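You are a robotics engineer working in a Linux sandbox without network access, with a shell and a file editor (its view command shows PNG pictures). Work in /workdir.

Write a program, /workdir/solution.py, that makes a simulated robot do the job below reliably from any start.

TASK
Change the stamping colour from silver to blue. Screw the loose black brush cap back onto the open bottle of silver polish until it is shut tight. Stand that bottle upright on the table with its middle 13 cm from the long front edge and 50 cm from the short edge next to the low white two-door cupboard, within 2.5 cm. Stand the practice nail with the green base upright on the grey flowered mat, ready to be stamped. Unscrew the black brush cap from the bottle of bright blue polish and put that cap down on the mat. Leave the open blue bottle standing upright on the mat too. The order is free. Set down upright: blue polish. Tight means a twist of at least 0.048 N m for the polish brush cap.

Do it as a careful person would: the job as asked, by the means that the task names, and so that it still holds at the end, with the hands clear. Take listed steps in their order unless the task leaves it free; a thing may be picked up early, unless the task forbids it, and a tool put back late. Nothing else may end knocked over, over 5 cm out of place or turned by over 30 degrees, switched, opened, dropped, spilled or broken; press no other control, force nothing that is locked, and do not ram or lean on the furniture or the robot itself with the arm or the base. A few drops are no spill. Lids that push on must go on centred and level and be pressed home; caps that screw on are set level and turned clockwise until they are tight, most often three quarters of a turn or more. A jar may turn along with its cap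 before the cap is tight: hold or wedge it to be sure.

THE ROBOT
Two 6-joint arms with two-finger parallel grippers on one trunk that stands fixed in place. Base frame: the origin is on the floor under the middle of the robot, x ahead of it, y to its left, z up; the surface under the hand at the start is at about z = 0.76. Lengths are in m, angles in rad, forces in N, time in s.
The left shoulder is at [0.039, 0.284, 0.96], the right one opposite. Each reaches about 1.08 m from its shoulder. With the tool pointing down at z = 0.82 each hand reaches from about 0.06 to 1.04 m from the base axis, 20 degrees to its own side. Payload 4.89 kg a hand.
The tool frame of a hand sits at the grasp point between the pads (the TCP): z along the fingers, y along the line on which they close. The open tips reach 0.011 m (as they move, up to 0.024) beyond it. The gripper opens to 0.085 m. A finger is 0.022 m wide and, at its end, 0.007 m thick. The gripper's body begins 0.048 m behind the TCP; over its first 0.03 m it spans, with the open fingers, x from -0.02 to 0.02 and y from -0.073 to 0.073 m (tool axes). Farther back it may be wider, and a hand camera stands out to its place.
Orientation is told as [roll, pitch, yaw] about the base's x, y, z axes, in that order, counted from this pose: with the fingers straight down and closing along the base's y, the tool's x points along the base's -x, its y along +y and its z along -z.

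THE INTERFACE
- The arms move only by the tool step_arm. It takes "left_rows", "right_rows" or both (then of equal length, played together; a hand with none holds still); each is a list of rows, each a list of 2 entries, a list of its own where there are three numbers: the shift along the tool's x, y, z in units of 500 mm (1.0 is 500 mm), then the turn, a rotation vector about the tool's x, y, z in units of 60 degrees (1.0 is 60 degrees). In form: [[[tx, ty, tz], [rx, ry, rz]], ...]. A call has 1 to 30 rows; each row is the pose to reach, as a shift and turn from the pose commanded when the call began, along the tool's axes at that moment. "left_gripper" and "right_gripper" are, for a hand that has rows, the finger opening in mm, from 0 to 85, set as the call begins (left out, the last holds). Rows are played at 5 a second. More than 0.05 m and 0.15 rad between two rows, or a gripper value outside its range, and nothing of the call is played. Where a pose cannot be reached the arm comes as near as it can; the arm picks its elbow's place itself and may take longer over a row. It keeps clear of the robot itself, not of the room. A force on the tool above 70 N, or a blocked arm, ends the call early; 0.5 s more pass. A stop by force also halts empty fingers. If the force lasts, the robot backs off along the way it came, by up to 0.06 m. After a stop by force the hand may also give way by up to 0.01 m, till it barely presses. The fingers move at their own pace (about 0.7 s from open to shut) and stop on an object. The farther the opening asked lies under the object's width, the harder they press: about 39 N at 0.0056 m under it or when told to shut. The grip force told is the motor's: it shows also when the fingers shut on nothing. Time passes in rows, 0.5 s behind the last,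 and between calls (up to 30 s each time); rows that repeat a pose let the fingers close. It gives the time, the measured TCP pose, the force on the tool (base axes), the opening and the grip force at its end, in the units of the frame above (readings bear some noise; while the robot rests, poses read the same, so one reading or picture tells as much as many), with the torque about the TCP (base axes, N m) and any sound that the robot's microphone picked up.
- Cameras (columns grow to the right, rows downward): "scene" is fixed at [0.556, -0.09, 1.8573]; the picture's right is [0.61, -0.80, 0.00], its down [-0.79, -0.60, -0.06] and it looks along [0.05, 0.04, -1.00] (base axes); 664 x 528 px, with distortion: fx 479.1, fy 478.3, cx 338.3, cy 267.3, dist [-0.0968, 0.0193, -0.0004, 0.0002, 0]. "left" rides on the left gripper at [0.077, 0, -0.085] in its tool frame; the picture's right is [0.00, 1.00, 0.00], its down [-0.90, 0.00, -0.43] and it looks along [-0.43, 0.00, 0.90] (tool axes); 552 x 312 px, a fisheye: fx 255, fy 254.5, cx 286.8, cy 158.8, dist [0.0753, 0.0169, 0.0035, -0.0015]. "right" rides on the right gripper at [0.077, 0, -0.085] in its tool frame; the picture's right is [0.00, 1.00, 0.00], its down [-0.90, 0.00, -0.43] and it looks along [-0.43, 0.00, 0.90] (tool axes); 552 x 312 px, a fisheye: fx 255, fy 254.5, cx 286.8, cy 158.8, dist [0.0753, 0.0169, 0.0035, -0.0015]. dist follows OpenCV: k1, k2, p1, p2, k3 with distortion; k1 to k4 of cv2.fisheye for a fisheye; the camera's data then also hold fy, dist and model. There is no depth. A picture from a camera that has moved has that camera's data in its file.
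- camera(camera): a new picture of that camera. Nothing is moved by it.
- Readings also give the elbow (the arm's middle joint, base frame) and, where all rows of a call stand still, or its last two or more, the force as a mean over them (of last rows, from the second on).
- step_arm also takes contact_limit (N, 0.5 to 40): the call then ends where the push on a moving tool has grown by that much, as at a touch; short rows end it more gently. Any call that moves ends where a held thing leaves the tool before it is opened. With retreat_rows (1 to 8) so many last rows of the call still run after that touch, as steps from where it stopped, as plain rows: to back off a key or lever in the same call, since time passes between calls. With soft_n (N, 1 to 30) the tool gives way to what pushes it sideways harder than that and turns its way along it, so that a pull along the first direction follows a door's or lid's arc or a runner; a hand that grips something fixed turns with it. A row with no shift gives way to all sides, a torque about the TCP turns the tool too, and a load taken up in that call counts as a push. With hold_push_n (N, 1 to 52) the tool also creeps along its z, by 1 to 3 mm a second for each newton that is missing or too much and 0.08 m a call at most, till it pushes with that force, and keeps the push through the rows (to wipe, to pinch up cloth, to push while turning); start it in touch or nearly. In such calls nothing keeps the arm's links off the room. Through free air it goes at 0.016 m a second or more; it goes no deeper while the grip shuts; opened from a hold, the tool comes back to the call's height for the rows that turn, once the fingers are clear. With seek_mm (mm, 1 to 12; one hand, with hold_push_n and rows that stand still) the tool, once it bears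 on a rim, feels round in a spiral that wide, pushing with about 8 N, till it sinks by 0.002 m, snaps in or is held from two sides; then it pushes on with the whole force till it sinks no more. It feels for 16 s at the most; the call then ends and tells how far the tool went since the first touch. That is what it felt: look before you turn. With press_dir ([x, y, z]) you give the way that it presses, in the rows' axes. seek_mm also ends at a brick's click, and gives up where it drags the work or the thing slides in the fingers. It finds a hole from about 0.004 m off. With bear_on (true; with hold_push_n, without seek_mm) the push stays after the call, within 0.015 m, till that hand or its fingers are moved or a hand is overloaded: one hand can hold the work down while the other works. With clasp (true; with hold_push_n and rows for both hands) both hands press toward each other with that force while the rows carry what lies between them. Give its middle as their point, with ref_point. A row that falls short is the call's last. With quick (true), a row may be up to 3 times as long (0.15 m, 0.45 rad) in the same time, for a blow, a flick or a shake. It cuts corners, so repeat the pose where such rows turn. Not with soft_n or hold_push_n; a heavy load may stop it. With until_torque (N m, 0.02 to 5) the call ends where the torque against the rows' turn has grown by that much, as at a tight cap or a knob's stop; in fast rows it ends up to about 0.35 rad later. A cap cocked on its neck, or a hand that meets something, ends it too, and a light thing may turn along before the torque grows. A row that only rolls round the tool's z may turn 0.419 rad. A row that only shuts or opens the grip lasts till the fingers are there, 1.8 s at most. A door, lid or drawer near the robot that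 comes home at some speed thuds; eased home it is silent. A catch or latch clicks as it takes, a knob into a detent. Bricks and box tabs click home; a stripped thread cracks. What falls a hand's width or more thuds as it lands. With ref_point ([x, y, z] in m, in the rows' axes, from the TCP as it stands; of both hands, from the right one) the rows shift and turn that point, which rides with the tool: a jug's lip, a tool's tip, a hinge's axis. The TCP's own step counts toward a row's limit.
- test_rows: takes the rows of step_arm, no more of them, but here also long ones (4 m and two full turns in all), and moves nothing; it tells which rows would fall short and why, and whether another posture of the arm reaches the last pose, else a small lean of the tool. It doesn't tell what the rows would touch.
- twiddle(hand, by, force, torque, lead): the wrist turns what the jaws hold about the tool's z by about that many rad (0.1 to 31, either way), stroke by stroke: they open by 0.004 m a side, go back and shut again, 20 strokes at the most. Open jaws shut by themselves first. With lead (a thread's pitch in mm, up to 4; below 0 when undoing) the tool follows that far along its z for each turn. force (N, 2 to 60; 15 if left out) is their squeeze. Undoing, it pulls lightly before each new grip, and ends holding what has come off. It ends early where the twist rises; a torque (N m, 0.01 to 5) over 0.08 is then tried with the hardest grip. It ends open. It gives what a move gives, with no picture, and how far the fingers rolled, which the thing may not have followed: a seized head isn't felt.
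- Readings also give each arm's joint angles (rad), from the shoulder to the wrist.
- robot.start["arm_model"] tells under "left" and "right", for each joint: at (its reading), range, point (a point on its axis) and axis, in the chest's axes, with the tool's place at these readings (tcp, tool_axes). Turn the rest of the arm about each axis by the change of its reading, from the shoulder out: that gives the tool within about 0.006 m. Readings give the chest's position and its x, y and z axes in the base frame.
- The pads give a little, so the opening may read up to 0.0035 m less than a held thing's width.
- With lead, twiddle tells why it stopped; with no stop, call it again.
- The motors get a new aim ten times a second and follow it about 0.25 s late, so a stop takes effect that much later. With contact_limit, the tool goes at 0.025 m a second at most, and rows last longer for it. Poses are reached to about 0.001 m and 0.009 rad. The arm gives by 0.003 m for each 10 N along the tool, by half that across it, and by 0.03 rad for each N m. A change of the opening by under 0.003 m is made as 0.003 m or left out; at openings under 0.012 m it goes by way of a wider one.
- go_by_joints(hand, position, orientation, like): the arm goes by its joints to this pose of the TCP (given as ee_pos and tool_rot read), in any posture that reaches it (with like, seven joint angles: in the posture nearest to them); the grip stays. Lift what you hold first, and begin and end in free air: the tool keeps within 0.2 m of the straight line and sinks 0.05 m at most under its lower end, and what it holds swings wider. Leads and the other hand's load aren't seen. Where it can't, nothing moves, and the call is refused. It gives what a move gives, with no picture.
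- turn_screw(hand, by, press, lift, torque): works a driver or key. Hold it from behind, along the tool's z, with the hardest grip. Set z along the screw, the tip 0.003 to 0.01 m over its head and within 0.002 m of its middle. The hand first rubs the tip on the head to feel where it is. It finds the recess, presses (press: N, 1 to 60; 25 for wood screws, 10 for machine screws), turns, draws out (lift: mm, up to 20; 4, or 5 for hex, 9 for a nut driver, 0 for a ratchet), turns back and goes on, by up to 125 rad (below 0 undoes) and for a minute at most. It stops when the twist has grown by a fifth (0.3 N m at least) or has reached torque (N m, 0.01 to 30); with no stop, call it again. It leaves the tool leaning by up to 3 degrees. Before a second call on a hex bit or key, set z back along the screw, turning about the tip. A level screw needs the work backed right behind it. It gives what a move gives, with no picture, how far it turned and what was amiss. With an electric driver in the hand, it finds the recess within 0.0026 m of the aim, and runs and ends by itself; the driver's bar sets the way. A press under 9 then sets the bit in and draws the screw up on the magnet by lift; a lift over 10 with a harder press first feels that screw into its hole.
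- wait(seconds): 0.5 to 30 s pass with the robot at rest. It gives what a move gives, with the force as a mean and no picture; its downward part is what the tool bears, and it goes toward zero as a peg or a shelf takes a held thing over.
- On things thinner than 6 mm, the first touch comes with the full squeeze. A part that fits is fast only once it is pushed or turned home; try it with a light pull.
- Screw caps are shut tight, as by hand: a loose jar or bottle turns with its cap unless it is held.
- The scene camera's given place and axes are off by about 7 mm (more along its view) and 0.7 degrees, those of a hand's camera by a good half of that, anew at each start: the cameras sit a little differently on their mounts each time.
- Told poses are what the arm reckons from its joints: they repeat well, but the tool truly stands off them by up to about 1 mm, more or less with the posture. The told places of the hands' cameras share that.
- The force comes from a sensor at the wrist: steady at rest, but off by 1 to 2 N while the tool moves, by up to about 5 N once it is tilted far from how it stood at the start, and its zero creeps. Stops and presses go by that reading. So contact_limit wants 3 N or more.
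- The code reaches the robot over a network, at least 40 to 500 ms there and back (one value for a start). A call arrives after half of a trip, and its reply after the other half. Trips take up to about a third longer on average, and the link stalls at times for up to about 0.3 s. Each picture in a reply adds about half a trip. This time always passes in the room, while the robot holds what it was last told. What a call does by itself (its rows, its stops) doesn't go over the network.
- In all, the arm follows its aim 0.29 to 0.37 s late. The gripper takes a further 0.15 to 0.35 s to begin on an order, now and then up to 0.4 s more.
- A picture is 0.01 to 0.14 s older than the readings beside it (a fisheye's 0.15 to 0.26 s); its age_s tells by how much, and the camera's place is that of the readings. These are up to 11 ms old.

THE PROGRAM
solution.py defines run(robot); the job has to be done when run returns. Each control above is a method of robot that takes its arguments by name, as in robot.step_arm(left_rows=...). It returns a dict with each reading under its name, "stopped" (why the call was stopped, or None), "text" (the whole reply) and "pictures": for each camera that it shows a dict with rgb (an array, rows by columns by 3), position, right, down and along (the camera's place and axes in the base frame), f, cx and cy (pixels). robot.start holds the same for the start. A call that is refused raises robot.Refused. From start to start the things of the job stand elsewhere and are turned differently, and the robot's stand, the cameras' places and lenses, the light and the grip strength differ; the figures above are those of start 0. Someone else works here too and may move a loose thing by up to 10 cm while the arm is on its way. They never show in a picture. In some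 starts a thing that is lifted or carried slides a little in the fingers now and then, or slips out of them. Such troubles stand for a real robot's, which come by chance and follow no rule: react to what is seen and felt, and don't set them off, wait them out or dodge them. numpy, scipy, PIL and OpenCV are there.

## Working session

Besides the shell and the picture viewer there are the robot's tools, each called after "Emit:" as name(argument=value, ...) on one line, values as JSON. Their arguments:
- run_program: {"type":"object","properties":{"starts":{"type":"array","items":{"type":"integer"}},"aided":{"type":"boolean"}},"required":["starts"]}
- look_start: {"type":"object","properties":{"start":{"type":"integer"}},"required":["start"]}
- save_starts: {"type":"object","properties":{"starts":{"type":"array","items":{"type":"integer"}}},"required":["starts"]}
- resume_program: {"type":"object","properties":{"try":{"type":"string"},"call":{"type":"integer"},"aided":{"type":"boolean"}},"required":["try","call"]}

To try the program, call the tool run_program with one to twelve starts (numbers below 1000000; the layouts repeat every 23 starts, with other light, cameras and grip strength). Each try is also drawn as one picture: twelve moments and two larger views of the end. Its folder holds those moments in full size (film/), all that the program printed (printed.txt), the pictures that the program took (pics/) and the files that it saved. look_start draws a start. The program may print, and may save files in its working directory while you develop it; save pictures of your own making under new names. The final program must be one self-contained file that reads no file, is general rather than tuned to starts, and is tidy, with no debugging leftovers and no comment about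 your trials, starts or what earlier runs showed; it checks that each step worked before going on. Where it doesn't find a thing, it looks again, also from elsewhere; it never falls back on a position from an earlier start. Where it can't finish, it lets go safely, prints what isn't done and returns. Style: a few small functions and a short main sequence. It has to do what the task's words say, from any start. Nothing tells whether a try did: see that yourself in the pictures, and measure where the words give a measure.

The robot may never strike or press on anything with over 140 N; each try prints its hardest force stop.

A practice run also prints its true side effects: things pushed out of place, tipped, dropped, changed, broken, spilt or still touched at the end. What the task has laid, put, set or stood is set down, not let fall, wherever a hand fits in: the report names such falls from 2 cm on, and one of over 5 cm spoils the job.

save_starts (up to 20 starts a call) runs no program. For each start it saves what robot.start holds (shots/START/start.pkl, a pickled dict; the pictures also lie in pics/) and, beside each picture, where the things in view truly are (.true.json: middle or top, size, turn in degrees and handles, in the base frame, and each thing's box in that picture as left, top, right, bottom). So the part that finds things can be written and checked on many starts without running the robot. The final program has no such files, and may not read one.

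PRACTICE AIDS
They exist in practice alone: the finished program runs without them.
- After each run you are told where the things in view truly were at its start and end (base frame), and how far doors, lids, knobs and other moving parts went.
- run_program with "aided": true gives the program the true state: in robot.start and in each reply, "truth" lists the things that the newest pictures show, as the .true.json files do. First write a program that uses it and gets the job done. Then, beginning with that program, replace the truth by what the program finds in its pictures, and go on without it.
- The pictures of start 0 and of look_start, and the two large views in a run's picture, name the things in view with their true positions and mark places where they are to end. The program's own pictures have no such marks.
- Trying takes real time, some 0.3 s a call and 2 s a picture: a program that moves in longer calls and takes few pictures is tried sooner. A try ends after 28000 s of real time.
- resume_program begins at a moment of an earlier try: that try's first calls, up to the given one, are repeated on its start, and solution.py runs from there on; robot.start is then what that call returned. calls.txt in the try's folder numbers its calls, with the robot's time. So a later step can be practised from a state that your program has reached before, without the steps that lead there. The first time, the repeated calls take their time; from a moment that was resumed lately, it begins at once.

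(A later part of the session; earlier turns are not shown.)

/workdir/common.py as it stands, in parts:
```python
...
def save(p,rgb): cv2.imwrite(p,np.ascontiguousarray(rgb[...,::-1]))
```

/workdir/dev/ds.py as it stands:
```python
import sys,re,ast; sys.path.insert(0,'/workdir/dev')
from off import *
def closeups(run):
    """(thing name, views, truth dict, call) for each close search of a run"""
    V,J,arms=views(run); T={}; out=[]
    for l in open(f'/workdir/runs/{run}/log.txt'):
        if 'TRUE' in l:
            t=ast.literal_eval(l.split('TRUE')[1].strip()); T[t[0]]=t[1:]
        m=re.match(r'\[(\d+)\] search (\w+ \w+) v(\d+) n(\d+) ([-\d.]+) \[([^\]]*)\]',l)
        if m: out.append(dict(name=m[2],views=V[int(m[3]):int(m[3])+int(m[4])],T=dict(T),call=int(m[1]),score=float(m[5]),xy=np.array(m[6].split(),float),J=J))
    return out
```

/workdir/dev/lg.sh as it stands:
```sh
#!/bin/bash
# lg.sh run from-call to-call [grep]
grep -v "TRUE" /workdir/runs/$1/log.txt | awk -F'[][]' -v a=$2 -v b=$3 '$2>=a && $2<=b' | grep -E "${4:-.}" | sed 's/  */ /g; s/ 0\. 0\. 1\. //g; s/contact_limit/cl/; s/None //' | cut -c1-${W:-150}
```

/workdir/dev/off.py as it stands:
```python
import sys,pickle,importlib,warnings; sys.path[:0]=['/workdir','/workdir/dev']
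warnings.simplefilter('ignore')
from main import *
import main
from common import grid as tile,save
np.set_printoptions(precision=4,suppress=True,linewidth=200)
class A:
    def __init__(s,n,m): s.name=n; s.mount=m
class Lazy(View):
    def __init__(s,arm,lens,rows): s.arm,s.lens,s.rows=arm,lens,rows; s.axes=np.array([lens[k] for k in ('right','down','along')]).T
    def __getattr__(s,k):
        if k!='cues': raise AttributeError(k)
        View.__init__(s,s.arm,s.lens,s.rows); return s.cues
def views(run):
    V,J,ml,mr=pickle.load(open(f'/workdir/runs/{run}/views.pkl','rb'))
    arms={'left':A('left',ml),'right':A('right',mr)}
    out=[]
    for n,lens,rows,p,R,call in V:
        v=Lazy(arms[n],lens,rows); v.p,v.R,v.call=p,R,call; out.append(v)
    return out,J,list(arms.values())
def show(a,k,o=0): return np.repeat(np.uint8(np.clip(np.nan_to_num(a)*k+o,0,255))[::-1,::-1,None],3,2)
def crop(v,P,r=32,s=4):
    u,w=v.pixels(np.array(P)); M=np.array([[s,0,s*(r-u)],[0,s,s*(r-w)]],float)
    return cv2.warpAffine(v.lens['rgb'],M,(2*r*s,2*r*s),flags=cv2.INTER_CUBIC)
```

Emit:
run_program(starts=[8,9,10,11,12,13,14,15], aided=true)

```text
start 8: the program ran to its end; ended at 749 s after 332 calls; force stops 0; side effects: none; picture: runs/019_start8/film.png
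truly, at the start (base frame, m): silver stamping polish middle [0.542, 0.045, 0.783], turned -61.0 degrees; table front strip top [0.605, -0.1, 0.76], turned -90.0 degrees; practice nail on the green stand middle [0.934, 0.152, 0.777], turned 45.0 degrees; flowered work mat middle [0.898, -0.1, 0.761], turned -90.0 degrees; blue stamping polish middle [0.65, -0.25, 0.783], turned -90.0 degrees; polish brush cap middle [0.65, -0.25, 0.798], turned -90.0 degrees; polish brush cap middle [0.815, -0.415, 0.798], turned -101.0 degrees; polish brush cap middle [0.875, -0.36, 0.798], turned -87.0 degrees; sticky roll middle [0.69, 0.349, 0.783], turned to -0.0 degrees (shut 0.0, open 360.0); polish brush cap middle [0.82, -0.48, 0.798], turned -59.0 degrees; white stamping polish middle [0.815, -0.415, 0.783], turned -101.0 degrees; polish brush cap middle [0.885, -0.42, 0.798], turned -73.0 degrees; black stamping polish middle [0.875, -0.36, 0.783], turned -87.0 degrees; practice nail on the pink stand middle [0.8, 0.155, 0.777], turned -86.0 degrees; gel polish bottle middle [0.82, -0.48, 0.783], turned -59.0 degrees; lint roller middle [0.69, 0.4, 0.783], turned -90.0 degrees
truly, at the end (base frame, m): silver stamping polish middle [0.607, 0.152, 0.783], turned -110.0 degrees; table front strip top [0.605, -0.1, 0.76], turned -90.0 degrees; practice nail on the green stand middle [0.884, 0.016, 0.778], turned 39.0 degrees; flowered work mat middle [0.898, -0.101, 0.761], turned -90.0 degrees; blue stamping polish middle [0.825, -0.245, 0.785], turned -68.0 degrees; lint roller middle [0.69, 0.4, 0.783], turned -90.0 degrees; sticky roll middle [0.69, 0.349, 0.783], turned to -0.0 degrees (shut 0.0, open 360.0); polish brush cap middle [0.607, 0.152, 0.798], turned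 -8.0 degrees; polish brush cap middle [0.815, -0.415, 0.798], turned -101.0 degrees; polish brush cap middle [0.82, -0.48, 0.798], turned -59.0 degrees; white stamping polish middle [0.815, -0.415, 0.783], turned -101.0 degrees; gel polish bottle middle [0.82, -0.48, 0.783], turned -59.0 degrees; clean-up brush middle [0.814, 0.323, 0.764], turned 3.0 degrees; polish brush cap middle [0.875, -0.36, 0.798], turned -87.0 degrees; dotting tool middle [0.812, 0.28, 0.764], turned -4.0 degrees; polish brush cap middle [0.885, -0.42, 0.798], turned -73.0 degrees
truly, parts that move: sticky roll turns from 0 (shut) to 360 (open) degrees: -0 at the start, -0 to -0 on the way, -0 at the end; jelly stamper head slides from 0 (shut) to 4 (open) mm: -0 at the start, -0 to -0 on the way, -0 at the end; dispenser lid turns from 0 (shut) to 125 (open) degrees: 0 at the start, 0 to 0 on the way, 0 at the end; dryer fan turns from 0 (shut) to 360 (open) degrees: 0 at the start, 0 to 0 on the way, 0 at the end; dryer power key slides from 0 (shut) to 2 (open) mm: -0 at the start, -0 to -0 on the way, -0 at the end
[332] Done.

start 9: the program ran to its end; ended at 733 s after 357 calls; force stops 0; side effects: none; picture: runs/019_start9/film.png
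truly, at the start (base frame, m): silver stamping polish middle [0.605, -0.048, 0.783], turned -12.0 degrees; table front strip top [0.655, -0.05, 0.76], turned -90.0 degrees; practice nail on the green stand middle [0.954, 0.197, 0.777], turned 41.0 degrees; flowered work mat middle [0.948, -0.05, 0.761], turned -90.0 degrees; blue stamping polish middle [0.7, -0.2, 0.783], turned -90.0 degrees; sticky roll middle [0.74, 0.399, 0.783], turned to -0.0 degrees (shut 0.0, open 360.0); polish brush cap middle [0.7, -0.2, 0.798], turned -90.0 degrees; lint roller middle [0.74, 0.451, 0.783], turned -90.0 degrees; polish brush cap middle [0.865, -0.365, 0.798], turned -101.0 degrees; practice nail on the yellow stand middle [0.855, 0.265, 0.777], turned -68.0 degrees; practice nail on the pink stand middle [0.85, 0.205, 0.777], turned -86.0 degrees; polish brush cap middle [0.87, -0.43, 0.798], turned -59.0 degrees; dotting tool middle [0.862, 0.331, 0.764], turned -4.0 degrees; practice nail on the white stand middle [0.84, 0.12, 0.778], turned -95.0 degrees; white stamping polish middle [0.865, -0.365, 0.783], turned -101.0 degrees; clean-up brush middle [0.864, 0.373, 0.764], turned 3.0 degrees
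truly, at the end (base frame, m): silver stamping polish middle [0.66, 0.202, 0.783], turned -47.0 degrees; table front strip top [0.655, -0.05, 0.76], turned -90.0 degrees; practice nail on the green stand middle [0.954, 0.077, 0.778], turned 19.0 degrees; flowered work mat middle [0.948, -0.05, 0.761], turned -90.0 degrees; blue stamping polish middle [0.88, -0.194, 0.785], turned -67.0 degrees; sticky roll middle [0.74, 0.399, 0.783], turned to -0.0 degrees (shut 0.0, open 360.0); polish brush cap middle [0.66, 0.202, 0.798], turned -5.0 degrees; lint roller middle [0.74, 0.451, 0.783], turned -90.0 degrees; polish brush cap middle [0.865, -0.365, 0.798], turned -101.0 degrees; polish brush cap middle [0.87, -0.43, 0.798], turned -59.0 degrees; white stamping polish middle [0.865, -0.365, 0.783], turned -101.0 degrees
truly, parts that move: sticky roll turns from 0 (shut) to 360 (open) degrees: -0 at the start, -0 to -0 on the way, -0 at the end; jelly stamper head slides from 0 (shut) to 4 (open) mm: -0 at the start, -0 to -0 on the way, -0 at the end; dispenser lid turns from 0 (shut) to 125 (open) degrees: 0 at the start, 0 to 0 on the way, 0 at the end; dryer fan turns from 0 (shut) to 360 (open) degrees: 0 at the start, 0 to 0 on the way, 0 at the end
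[357] Done.

start 10: the program ran to its end; ended at 709 s after 364 calls; force stops 0; side effects: none; picture: runs/019_start10/film.png
truly, at the start (base frame, m): silver stamping polish middle [0.571, 0.1, 0.783], turned -25.0 degrees; table front strip top [0.605, -0.1, 0.76], turned -90.0 degrees; practice nail on the green stand middle [0.899, 0.159, 0.777], turned -35.0 degrees; flowered work mat middle [0.898, -0.1, 0.761], turned -90.0 degrees; blue stamping polish middle [0.65, -0.25, 0.783], turned -90.0 degrees; polish brush cap middle [0.65, -0.25, 0.798], turned -90.0 degrees; polish brush cap middle [0.815, -0.415, 0.798], turned -101.0 degrees; sticky roll middle [0.69, 0.349, 0.783], turned to -0.0 degrees (shut 0.0, open 360.0); white stamping polish middle [0.815, -0.415, 0.783], turned -101.0 degrees; polish brush cap middle [0.875, -0.36, 0.798], turned -87.0 degrees; polish brush cap middle [0.82, -0.48, 0.798], turned -59.0 degrees; practice nail on the pink stand middle [0.8, 0.155, 0.777], turned -86.0 degrees; black stamping polish middle [0.875, -0.36, 0.783], turned -87.0 degrees; practice nail on the white stand middle [0.79, 0.07, 0.778], turned -95.0 degrees; polish brush cap middle [0.885, -0.42, 0.798], turned -73.0 degrees; practice nail on the yellow stand middle [0.805, 0.215, 0.777], turned -68.0 degrees
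truly, at the end (base frame, m): silver stamping polish middle [0.612, 0.152, 0.783], turned -5.0 degrees; table front strip top [0.605, -0.1, 0.76], turned -90.0 degrees; practice nail on the green stand middle [0.806, -0.052, 0.778], turned -35.0 degrees; flowered work mat middle [0.898, -0.1, 0.761], turned -90.0 degrees; blue stamping polish middle [0.823, -0.247, 0.785], turned -68.0 degrees; lint roller middle [0.69, 0.4, 0.783], turned -90.0 degrees; sticky roll middle [0.69, 0.349, 0.783], turned to -0.0 degrees (shut 0.0, open 360.0); polish brush cap middle [0.612, 0.152, 0.798], turned -12.0 degrees; polish brush cap middle [0.815, -0.415, 0.798], turned -101.0 degrees; polish brush cap middle [0.82, -0.48, 0.798], turned -59.0 degrees; white stamping polish middle [0.815, -0.415, 0.783], turned -101.0 degrees; gel polish bottle middle [0.82, -0.48, 0.783], turned -59.0 degrees; clean-up brush middle [0.814, 0.323, 0.764], turned 3.0 degrees; dotting tool middle [0.812, 0.28, 0.764], turned -4.0 degrees; polish brush cap middle [0.875, -0.36, 0.798], turned -87.0 degrees; polish brush cap middle [0.885, -0.42, 0.798], turned -73.0 degrees
truly, parts that move: sticky roll turns from 0 (shut) to 360 (open) degrees: -0 at the start, -0 to -0 on the way, -0 at the end; jelly stamper head slides from 0 (shut) to 4 (open) mm: -0 at the start, -0 to -0 on the way, -0 at the end; dispenser lid turns from 0 (shut) to 125 (open) degrees: 0 at the start, 0 to 0 on the way, 0 at the end; dryer fan turns from 0 (shut) to 360 (open) degrees: 0 at the start, 0 to 0 on the way, 0 at the end
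[364] Done.

start 11: the program ran to its end; ended at 745 s after 324 calls; force stops 0; side effects: none; picture: runs/019_start11/film.png
truly, at the start (base frame, m): silver stamping polish middle [0.597, 0.197, 0.783], turned 176.0 degrees; table front strip top [0.555, 0.0, 0.76], turned -90.0 degrees; practice nail on the green stand middle [0.865, 0.258, 0.777], turned -90.0 degrees; flowered work mat middle [0.848, 0.0, 0.761], turned -90.0 degrees; blue stamping polish middle [0.6, -0.15, 0.783], turned -90.0 degrees; polish brush cap middle [0.6, -0.15, 0.798], turned -90.0 degrees; sticky roll middle [0.64, 0.449, 0.783], turned to -0.0 degrees (shut 0.0, open 360.0); polish brush cap middle [0.765, -0.315, 0.798], turned -101.0 degrees; practice nail on the yellow stand middle [0.755, 0.315, 0.777], turned -68.0 degrees; practice nail on the pink stand middle [0.75, 0.255, 0.777], turned -86.0 degrees; polish brush cap middle [0.825, -0.26, 0.798], turned -87.0 degrees; practice nail on the white stand middle [0.74, 0.17, 0.778], turned -95.0 degrees; dotting tool middle [0.762, 0.38, 0.764], turned -4.0 degrees; lint roller middle [0.64, 0.5, 0.783], turned -90.0 degrees; polish brush cap middle [0.77, -0.38, 0.798], turned -59.0 degrees; white stamping polish middle [0.765, -0.315, 0.783], turned -101.0 degrees
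truly, at the end (base frame, m): silver stamping polish middle [0.557, 0.253, 0.783], turned -158.0 degrees; table front strip top [0.555, 0.0, 0.76], turned -90.0 degrees; practice nail on the green stand middle [0.865, 0.109, 0.778], turned -84.0 degrees; flowered work mat middle [0.848, 0.0, 0.761], turned -90.0 degrees; blue stamping polish middle [0.772, -0.143, 0.785], turned -87.0 degrees; polish brush cap middle [0.557, 0.253, 0.798], turned -3.0 degrees; sticky roll middle [0.64, 0.449, 0.783], turned to -0.0 degrees (shut 0.0, open 360.0); lint roller middle [0.64, 0.5, 0.783], turned -90.0 degrees; polish brush cap middle [0.77, -0.38, 0.798], turned -59.0 degrees; polish brush cap middle [0.765, -0.315, 0.798], turned -101.0 degrees; gel polish bottle middle [0.77, -0.38, 0.783], turned -59.0 degrees; practice nail on the yellow stand middle [0.755, 0.315, 0.777], turned -68.0 degrees; white stamping polish middle [0.765, -0.315, 0.783], turned -101.0 degrees; clean-up brush middle [0.765, 0.423, 0.764], turned 3.0 degrees; dotting tool middle [0.762, 0.38, 0.764], turned -4.0 degrees; practice nail on the pink stand middle [0.75, 0.255, 0.777], turned -86.0 degrees
truly, parts that move: sticky roll turns from 0 (shut) to 360 (open) degrees: -0 at the start, -0 to -0 on the way, -0 at the end; jelly stamper head slides from 0 (shut) to 4 (open) mm: -0 at the start, -0 to -0 on the way, -0 at the end; dispenser lid turns from 0 (shut) to 125 (open) degrees: 0 at the start, 0 to 0 on the way, 0 at the end; dryer fan turns from 0 (shut) to 360 (open) degrees: 0 at the start, 0 to 0 on the way, 0 at the end
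[324] Done.

start 12: the program ran to its end; ended at 702 s after 363 calls; force stops 0; side effects: none; picture: runs/019_start12/film.png
truly, at the start (base frame, m): silver stamping polish middle [0.566, -0.219, 0.783], turned 145.0 degrees; table front strip top [0.605, -0.05, 0.76], turned -90.0 degrees; practice nail on the green stand middle [0.928, 0.204, 0.777], turned 5.0 degrees; flowered work mat middle [0.898, -0.05, 0.761], turned -90.0 degrees; blue stamping polish middle [0.65, -0.2, 0.783], turned -90.0 degrees; polish brush cap middle [0.815, -0.365, 0.798], turned -101.0 degrees; polish brush cap middle [0.82, -0.43, 0.798], turned -59.0 degrees; polish brush cap middle [0.65, -0.2, 0.798], turned -90.0 degrees; white stamping polish middle [0.815, -0.365, 0.783], turned -101.0 degrees; gel polish bottle middle [0.82, -0.43, 0.783], turned -59.0 degrees; polish brush cap middle [0.885, -0.37, 0.798], turned -73.0 degrees; polish brush cap middle [0.875, -0.31, 0.798], turned -87.0 degrees; top coat bottle middle [0.885, -0.37, 0.783], turned -73.0 degrees; black stamping polish middle [0.875, -0.31, 0.783], turned -87.0 degrees; dispenser lid middle [0.988, -0.325, 0.858], turned to 0.0 degrees (shut 0.0, open 125.0); cotton pad middle [0.92, -0.48, 0.761], its own corners [[0.9, -0.447, 0.761], [0.887, -0.5, 0.761], [0.94, -0.514, 0.761], [0.953, -0.46, 0.761]], 100% lying open
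truly, at the end (base frame, m): silver stamping polish middle [0.607, 0.203, 0.783], turned 122.0 degrees; table front strip top [0.605, -0.05, 0.76], turned -90.0 degrees; practice nail on the green stand middle [0.877, 0.066, 0.778], turned -33.0 degrees; flowered work mat middle [0.898, -0.052, 0.761], turned -90.0 degrees; blue stamping polish middle [0.831, -0.194, 0.785], turned -73.0 degrees; sticky roll middle [0.69, 0.399, 0.783], turned to -0.0 degrees (shut 0.0, open 360.0); lint roller middle [0.69, 0.45, 0.783], turned -90.0 degrees; polish brush cap middle [0.815, -0.365, 0.798], turned -101.0 degrees; polish brush cap middle [0.82, -0.43, 0.798], turned -59.0 degrees; white stamping polish middle [0.815, -0.365, 0.783], turned -101.0 degrees; gel polish bottle middle [0.82, -0.43, 0.783], turned -59.0 degrees; clean-up brush middle [0.814, 0.373, 0.764], turned 3.0 degrees; practice nail on the yellow stand middle [0.805, 0.265, 0.777], turned -68.0 degrees; dotting tool middle [0.812, 0.33, 0.764], turned -4.0 degrees; practice nail on the pink stand middle [0.8, 0.205, 0.777], turned -86.0 degrees; polish brush cap middle [0.885, -0.37, 0.798], turned -73.0 degrees
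truly, parts that move: dispenser lid turns from 0 (shut) to 125 (open) degrees: 0 at the start, 0 to 0 on the way, 0 at the end; sticky roll turns from 0 (shut) to 360 (open) degrees: -0 at the start, -0 to -0 on the way, -0 at the end; jelly stamper head slides from 0 (shut) to 4 (open) mm: -0 at the start, -0 to -0 on the way, -0 at the end; dryer fan turns from 0 (shut) to 360 (open) degrees: 0 at the start, 0 to 0 on the way, 0 at the end
[78] shut_silver: the loose cap has slipped from the fingers
[111] shut_silver: the loose cap has slipped from the fingers
[141] shut_silver: the right hand did not get through
[159] shut_silver: the right hand did not get through
[177] shut_silver: the right hand did not get through
[363] Not done: screwing the cap onto the silver bottle

start 13: the program ran to its end; ended at 782 s after 383 calls; force stops 0; side effects: none; picture: runs/019_start13/film.png
truly, at the start (base frame, m): silver stamping polish middle [0.564, -0.182, 0.783], turned 130.0 degrees; table front strip top [0.655, -0.05, 0.76], turned -90.0 degrees; practice nail on the green stand middle [0.975, 0.226, 0.777], turned 143.0 degrees; flowered work mat middle [0.948, -0.05, 0.761], turned -90.0 degrees; blue stamping polish middle [0.7, -0.2, 0.783], turned -90.0 degrees; polish brush cap middle [0.7, -0.2, 0.798], turned -90.0 degrees; polish brush cap middle [0.865, -0.365, 0.798], turned -101.0 degrees; white stamping polish middle [0.865, -0.365, 0.783], turned -101.0 degrees; polish brush cap middle [0.87, -0.43, 0.798], turned -59.0 degrees; polish brush cap middle [0.925, -0.31, 0.798], turned -87.0 degrees; polish brush cap middle [0.935, -0.37, 0.798], turned -73.0 degrees; gel polish bottle middle [0.87, -0.43, 0.783], turned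 -59.0 degrees; black stamping polish middle [0.925, -0.31, 0.783], turned -87.0 degrees; sticky roll middle [0.74, 0.399, 0.783], turned to -0.0 degrees (shut 0.0, open 360.0); practice nail on the pink stand middle [0.85, 0.205, 0.777], turned -86.0 degrees; practice nail on the white stand middle [0.84, 0.12, 0.778], turned -95.0 degrees
truly, at the end (base frame, m): silver stamping polish middle [0.659, 0.203, 0.783], turned 107.0 degrees; table front strip top [0.655, -0.05, 0.76], turned -90.0 degrees; practice nail on the green stand middle [0.856, 0.001, 0.778], turned 138.0 degrees; flowered work mat middle [0.948, -0.051, 0.761], turned -90.0 degrees; blue stamping polish middle [0.876, -0.187, 0.785], turned -65.0 degrees; polish brush cap middle [0.659, 0.203, 0.798], turned 1.0 degrees; sticky roll middle [0.74, 0.399, 0.783], turned to -0.0 degrees (shut 0.0, open 360.0); lint roller middle [0.74, 0.45, 0.783], turned -90.0 degrees; polish brush cap middle [0.865, -0.365, 0.798], turned -101.0 degrees; polish brush cap middle [0.87, -0.43, 0.798], turned -59.0 degrees; white stamping polish middle [0.865, -0.365, 0.783], turned -101.0 degrees; gel polish bottle middle [0.87, -0.43, 0.783], turned -59.0 degrees
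truly, parts that move: sticky roll turns from 0 (shut) to 360 (open) degrees: -0 at the start, -0 to -0 on the way, -0 at the end; jelly stamper head slides from 0 (shut) to 4 (open) mm: -0 at the start, -0 to -0 on the way, -0 at the end; dispenser lid turns from 0 (shut) to 125 (open) degrees: 0 at the start, 0 to 0 on the way, 0 at the end; dryer fan turns from 0 (shut) to 360 (open) degrees: 0 at the start, 0 to 0 on the way, 0 at the end
[195] place_silver: the silver bottle has slipped from the fingers
[383] Done.

start 14: the program ran to its end; ended at 708 s after 337 calls; force stops 0; side effects: none; picture: runs/019_start14/film.png
truly, at the start (base frame, m): silver stamping polish middle [0.577, -0.112, 0.783], turned -137.0 degrees; table front strip top [0.605, -0.05, 0.76], turned -90.0 degrees; practice nail on the green stand middle [0.921, 0.19, 0.777], turned -9.0 degrees; flowered work mat middle [0.898, -0.05, 0.761], turned -90.0 degrees; blue stamping polish middle [0.65, -0.2, 0.783], turned -90.0 degrees; polish brush cap middle [0.65, -0.2, 0.798], turned -90.0 degrees; sticky roll middle [0.69, 0.399, 0.783], turned to -0.0 degrees (shut 0.0, open 360.0); lint roller middle [0.69, 0.45, 0.783], turned -90.0 degrees; practice nail on the yellow stand middle [0.805, 0.265, 0.777], turned -68.0 degrees; practice nail on the pink stand middle [0.8, 0.205, 0.777], turned -86.0 degrees; dotting tool middle [0.812, 0.33, 0.764], turned -4.0 degrees; practice nail on the white stand middle [0.79, 0.12, 0.778], turned -95.0 degrees; clean-up brush middle [0.814, 0.373, 0.764], turned 3.0 degrees; practice nail on the purple stand middle [0.872, 0.268, 0.777], turned -98.0 degrees; practice nail on the grey stand middle [0.783,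 0.065, 0.778], turned -78.0 degrees; practice nail on the black stand middle [0.85, 0.125, 0.778], turned -104.0 degrees
truly, at the end (base frame, m): silver stamping polish middle [0.609, 0.201, 0.783], turned -170.0 degrees; table front strip top [0.605, -0.05, 0.76], turned -90.0 degrees; practice nail on the green stand middle [0.865, 0.06, 0.778], turned -63.0 degrees; flowered work mat middle [0.898, -0.05, 0.761], turned -90.0 degrees; blue stamping polish middle [0.82, -0.192, 0.785], turned -72.0 degrees; sticky roll middle [0.69, 0.399, 0.783], turned to -0.0 degrees (shut 0.0, open 360.0); lint roller middle [0.69, 0.45, 0.783], turned -90.0 degrees; polish brush cap middle [0.609, 0.201, 0.798], turned -6.0 degrees; polish brush cap middle [0.815, -0.365, 0.798], turned -101.0 degrees; polish brush cap middle [0.82, -0.43, 0.798], turned -59.0 degrees; white stamping polish middle [0.815, -0.365, 0.783], turned -101.0 degrees; gel polish bottle middle [0.82, -0.43, 0.783], turned -59.0 degrees; clean-up brush middle [0.814, 0.373, 0.764], turned 3.0 degrees; practice nail on the yellow stand middle [0.805, 0.265, 0.777], turned -68.0 degrees; dotting tool middle [0.812, 0.33, 0.764], turned -4.0 degrees; polish brush cap middle [0.885, -0.37, 0.798], turned -73.0 degrees
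truly, parts that move: sticky roll turns from 0 (shut) to 360 (open) degrees: -0 at the start, -0 to -0 on the way, -0 at the end; jelly stamper head slides from 0 (shut) to 4 (open) mm: -0 at the start, -0 to -0 on the way, -0 at the end; dispenser lid turns from 0 (shut) to 125 (open) degrees: 0 at the start, 0 to 0 on the way, 0 at the end; dryer fan turns from 0 (shut) to 360 (open) degrees: 0 at the start, 0 to 0 on the way, 0 at the end
[337] Done.

start 15: the program ran to its end; ended at 759 s after 395 calls; force stops 0; side effects: none; picture: runs/019_start15/film.png
truly, at the start (base frame, m): silver stamping polish middle [0.747, 0.137, 0.783], turned -33.0 degrees; table front strip top [0.655, -0.1, 0.76], turned -90.0 degrees; practice nail on the green stand middle [0.973, 0.147, 0.777], turned -167.0 degrees; flowered work mat middle [0.948, -0.1, 0.761], turned -90.0 degrees; blue stamping polish middle [0.7, -0.25, 0.783], turned -90.0 degrees; polish brush cap middle [0.7, -0.25, 0.798], turned -90.0 degrees; polish brush cap middle [0.865, -0.415, 0.798], turned -101.0 degrees; polish brush cap middle [0.87, -0.48, 0.798], turned -59.0 degrees; sticky roll middle [0.74, 0.349, 0.783], turned to -0.0 degrees (shut 0.0, open 360.0); polish brush cap middle [0.925, -0.36, 0.798], turned -87.0 degrees; white stamping polish middle [0.865, -0.415, 0.783], turned -101.0 degrees; polish brush cap middle [0.935, -0.42, 0.798], turned -73.0 degrees; lint roller middle [0.74, 0.4, 0.783], turned -90.0 degrees; gel polish bottle middle [0.87, -0.48, 0.783], turned -59.0 degrees; black stamping polish middle [0.925, -0.36, 0.783], turned -87.0 degrees; top coat bottle middle [0.935, -0.42, 0.783], turned -73.0 degrees
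truly, at the end (base frame, m): silver stamping polish middle [0.656, 0.153, 0.783], turned -73.0 degrees; table front strip top [0.655, -0.1, 0.76], turned -90.0 degrees; practice nail on the green stand middle [0.948, 0.028, 0.778], turned -158.0 degrees; flowered work mat middle [0.948, -0.101, 0.761], turned -90.0 degrees; blue stamping polish middle [0.877, -0.241, 0.785], turned -65.0 degrees; lint roller middle [0.74, 0.4, 0.783], turned -90.0 degrees; sticky roll middle [0.74, 0.349, 0.783], turned to -0.0 degrees (shut 0.0, open 360.0); polish brush cap middle [0.656, 0.153, 0.798], turned -12.0 degrees; polish brush cap middle [0.865, -0.415, 0.798], turned -101.0 degrees; polish brush cap middle [0.87, -0.48, 0.798], turned -59.0 degrees; white stamping polish middle [0.865, -0.415, 0.783], turned -101.0 degrees
truly, parts that move: sticky roll turns from 0 (shut) to 360 (open) degrees: -0 at the start, -0 to -0 on the way, -0 at the end; jelly stamper head slides from 0 (shut) to 4 (open) mm: -0 at the start, -0 to -0 on the way, -0 at the end; dispenser lid turns from 0 (shut) to 125 (open) degrees: 0 at the start, 0 to 0 on the way, 0 at the end; dryer fan turns from 0 (shut) to 360 (open) degrees: 0 at the start, 0 to 0 on the way, 0 at the end
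[93] shut_silver: the brush is not seen under the cap
[395] Done.
```

```bash
cd /workdir && W=135 dev/lg.sh 019_start12 66 142 'search|brush_s|PRINT|>> (turn|lay|take|hold)|stopped|roomiest'; grep -E "\('polish'" runs/019_start12/log.txt | head -8 | cut -c1-80; echo; W=135 dev/lg.sh 019_start15 66 94 'search|brush_s|PRINT|>>|RIM'; for s in 8 9 10 11 13 14; do grep -E "brush_score" runs/019_start$s/log.txt | head -2 | sed 's/.*->//' | tr '\n' ' '; echo -n "|"; done
cat > /tmp/b.py <<'E'
import sys,os; sys.path.insert(0,'/workdir/dev')
from ds import *
ims=[]
for r in ('019_start15','019_start12'):
    for d in [d for d in closeups(r) if d['name']=='loose cap' and len(d['views'])==3][:3 if r[-1]=='2' else 1]:
        ims+=[crop(v,(*d['xy'],0.77),65,2) for v in d['views']]
save('/workdir/view/a.png',tile(ims,6))
E
python /tmp/b.py
```

```text
[70] search loose cap v24 n3 0.631 [ 0.8779 -0.0712] az 23 2nd 0.236 [ 0.89 -0.06]
[70] brush_score -> 0.046
[70] brush_score -> -0.007
[71] >> take right loose cap
[77] >> hold silver bottle left
[78] play right {} [ 0.8667 -0.0755 0.8797] yaw 23 F [0.1 0. 1.1] Tz 0.010 w 10.9/0 stopped in row 2 (right hand): the held thing left 
[78] PRINT shut_silver: the loose cap has slipped from the fingers
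[86] search silver bottle v28 n3 0.554 [ 0.5669 -0.0204] 2nd 0.022 [ 0.55 -0.02]
[86] roomiest -> [ 0.568 -0.02 0.76 ]
[93] search loose cap v31 n3 -0.189 [ 0.9105 -0.0399] az 11 2nd -0.253 [ 0.86 -0.04]
[99] search loose cap v34 n3 0.599 [ 0.9345 -0.039 ] az -9 2nd 0.531 [ 1.01 -0.15]
[105] search loose cap v37 n3 0.503 [ 0.931 -0.0404] az -0 2nd 0.227 [ 0.95 -0.04]
[105] brush_score -> -0.124
[105] brush_score -> -0.043
[105] >> turn_cap 179.631
[105] >> take right loose cap
[110] >> lay_cap right 130
[110] roomiest -> [ 0.698 -0.05 0.76 ]
[111] play right {} [ 0.9188 -0.0407 0.8768] yaw -1 F [-0.2 0.1 0.5] Tz 0.010 w 10.4/0 stopped in row 3 (right hand): the held thing le
[111] PRINT shut_silver: the loose cap has slipped from the fingers
[119] search silver bottle v41 n3 0.558 [ 0.5672 -0.0208] 2nd -0.050 [ 0.58 -0. ]
[119] roomiest -> [ 0.568 -0.02 0.76 ]
[126] search loose cap v44 n3 -0.705 [ 0.8893 -0.0282] az 105 2nd -0.803 [ 0.91 -0.04]
[132] search loose cap v47 n3 0.691 [ 1.0175 -0.0273] az -13 2nd 0.418 [ 1. -0.03]
[138] search loose cap v50 n3 0.627 [ 1.0195 -0.0271] az 169 2nd 0.391 [ 1.01 -0.02]
[138] brush_score -> -0.131
[138] brush_score -> -0.051
[139] >> turn_cap -11.019
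[139] >> take right loose cap
[141] PRINT shut_silver: the right hand did not get through
[3]       TRUE ('polish', [0.65, -0.2, 0.798], 0)
[3]       TRUE ('polish', [0.815, -0.365, 0.798], 0)
[3]       TRUE ('polish', [0.82, -0.43, 0.798], 0)
[3]       TRUE ('polish', [0.885, -0.37, 0.798], 0)
[3]       TRUE ('polish', [0.875, -0.31, 0.798], 0)
[9]       TRUE ('polish', [0.891, -0.065, 0.77], 90)
[82]       TRUE ('polish', [0.951, -0.041, 0.769], 88)
[108]       TRUE ('polish', [1.178, -0.06, 0.81], 0)

[71] search loose cap v24 n3 0.617 [ 0.9282 -0.1213] az 28 2nd 0.136 [ 0.94 -0.11]
[71] brush_score -> 0.076
[71] brush_score -> -0.035
[72] >> take right loose cap
[78] >> hold silver bottle left
[85] >> insert_cap right silver bottle
[87] refine (v29) RIM+BRUSH -> (0.685 [ 0.6144 -0.0199 0.8623 0.0459 -0.0218 -0.9987])
[90] refine (v31) RIM+BRUSH -> (0.341 [ 0.6147 -0.0194 0.8625 -0.0212 0.0078 -0.9997])
[93] refine (v33) RIM+BRUSH -> (0.185 [ 0.6085 -0.0163 0.8628 0.177 -0.0919 -0.9799])
[93] PRINT shut_silver: the brush is not seen under the cap
[93] >> make_safe 
 0.051  0.001 | -0.028  0.003 | 0.010  0.043 | 0.084  0.002 | -0.012  -0.000 | 0.070  -0.017 |
```

View /workdir/view/a.png

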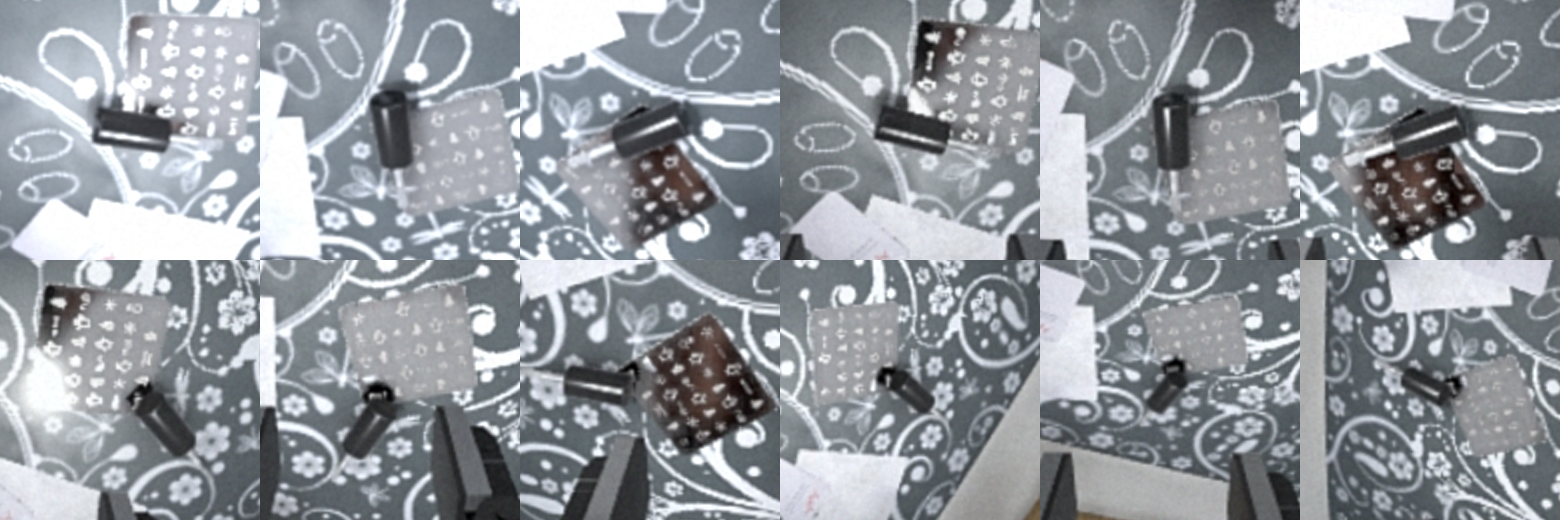

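```bash
cd /workdir && for r in 018_start0 018_start5 019_start13; do grep -B3 -A14 "held thing left" runs/$r/log.txt | grep -E "held thing|w 2[5-9]|TRUE \('silver" | sed 's/  */ /g' | cut -c1-125| head -3; done; grep -h "RIM+BRUSH" runs/019*/log.txt | sed 's/.*-> (//' | cut -c1-4 | tr '\n' ' '
cat > /tmp/b.py <<'E'
import sys,os; sys.path.insert(0,'/workdir/dev')
from ds import *
V,J,a=views('019_start15')
ims=[cv2.resize(V[i].lens['rgb'][70:220,215:365],None,fx=2.5,fy=2.5,interpolation=cv2.INTER_CUBIC) for i in (29,31,33)]
g=[cv2.resize(show(V[i].cues['dark'][70:220,215:365],-150,200)[::-1,::-1],None,fx=2.5,fy=2.5) for i in (31,)]
save('/workdir/view/a.png',tile(ims+g,4))
E
python /tmp/b.py
```

```text
[49] play right None (contact_limit) [ 0.5314 -0.2022 0.7916] yaw 25 F [-0.4 -0.6 0.1] Tz 0.030 w 52.4/0 
[50] play right 23.500 {} [ 0.5314 -0.2022 0.7916] yaw 25 F [-0.4 -0.6 0.2] Tz 0.030 w 26.7/18 
[51] play right None {} [ 0.5313 -0.2022 0.827 ] yaw 25 F [-0.5 -0.6 -0.2] Tz 0.000 w 23.7/0 stopped in row 3 (right hand): t
[157] play left 23.500 {} [ 0.6156 -0.0198 0.7916] yaw -38 F [0. 0.3 0.3] Tz 0.010 w 26.4/19 
[158] play left None {} [ 0.6153 -0.0201 0.8267] yaw -38 F [ 0.1 -0.3 0.2] Tz -0.010 w 22.8/0 stopped in row 3 (left hand): t
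[164] TRUE ('silver', [0.61, -0.019, 0.783], 0)
[194] play left 20 {} [ 0.6159 -0.0203 0.7921] yaw -38 F [-0.3 -0.4 1.4] Tz -0.010 w 28.1/23 
[195] play left None {} [ 0.6163 -0.0203 0.8273] yaw -38 F [-0.7 -0.1 0.8] Tz -0.010 w 18.4/0 stopped in row 3 (left hand): t
[201] TRUE ('silver', [0.616, -0.02, 0.783], 0)
0.64 0.64 0.66 0.64 0.64 0.64 0.66 0.70 0.72 0.68 0.34 0.18 0.72 0.72 0.74 0.72 0.73 0.65 0.66 
```

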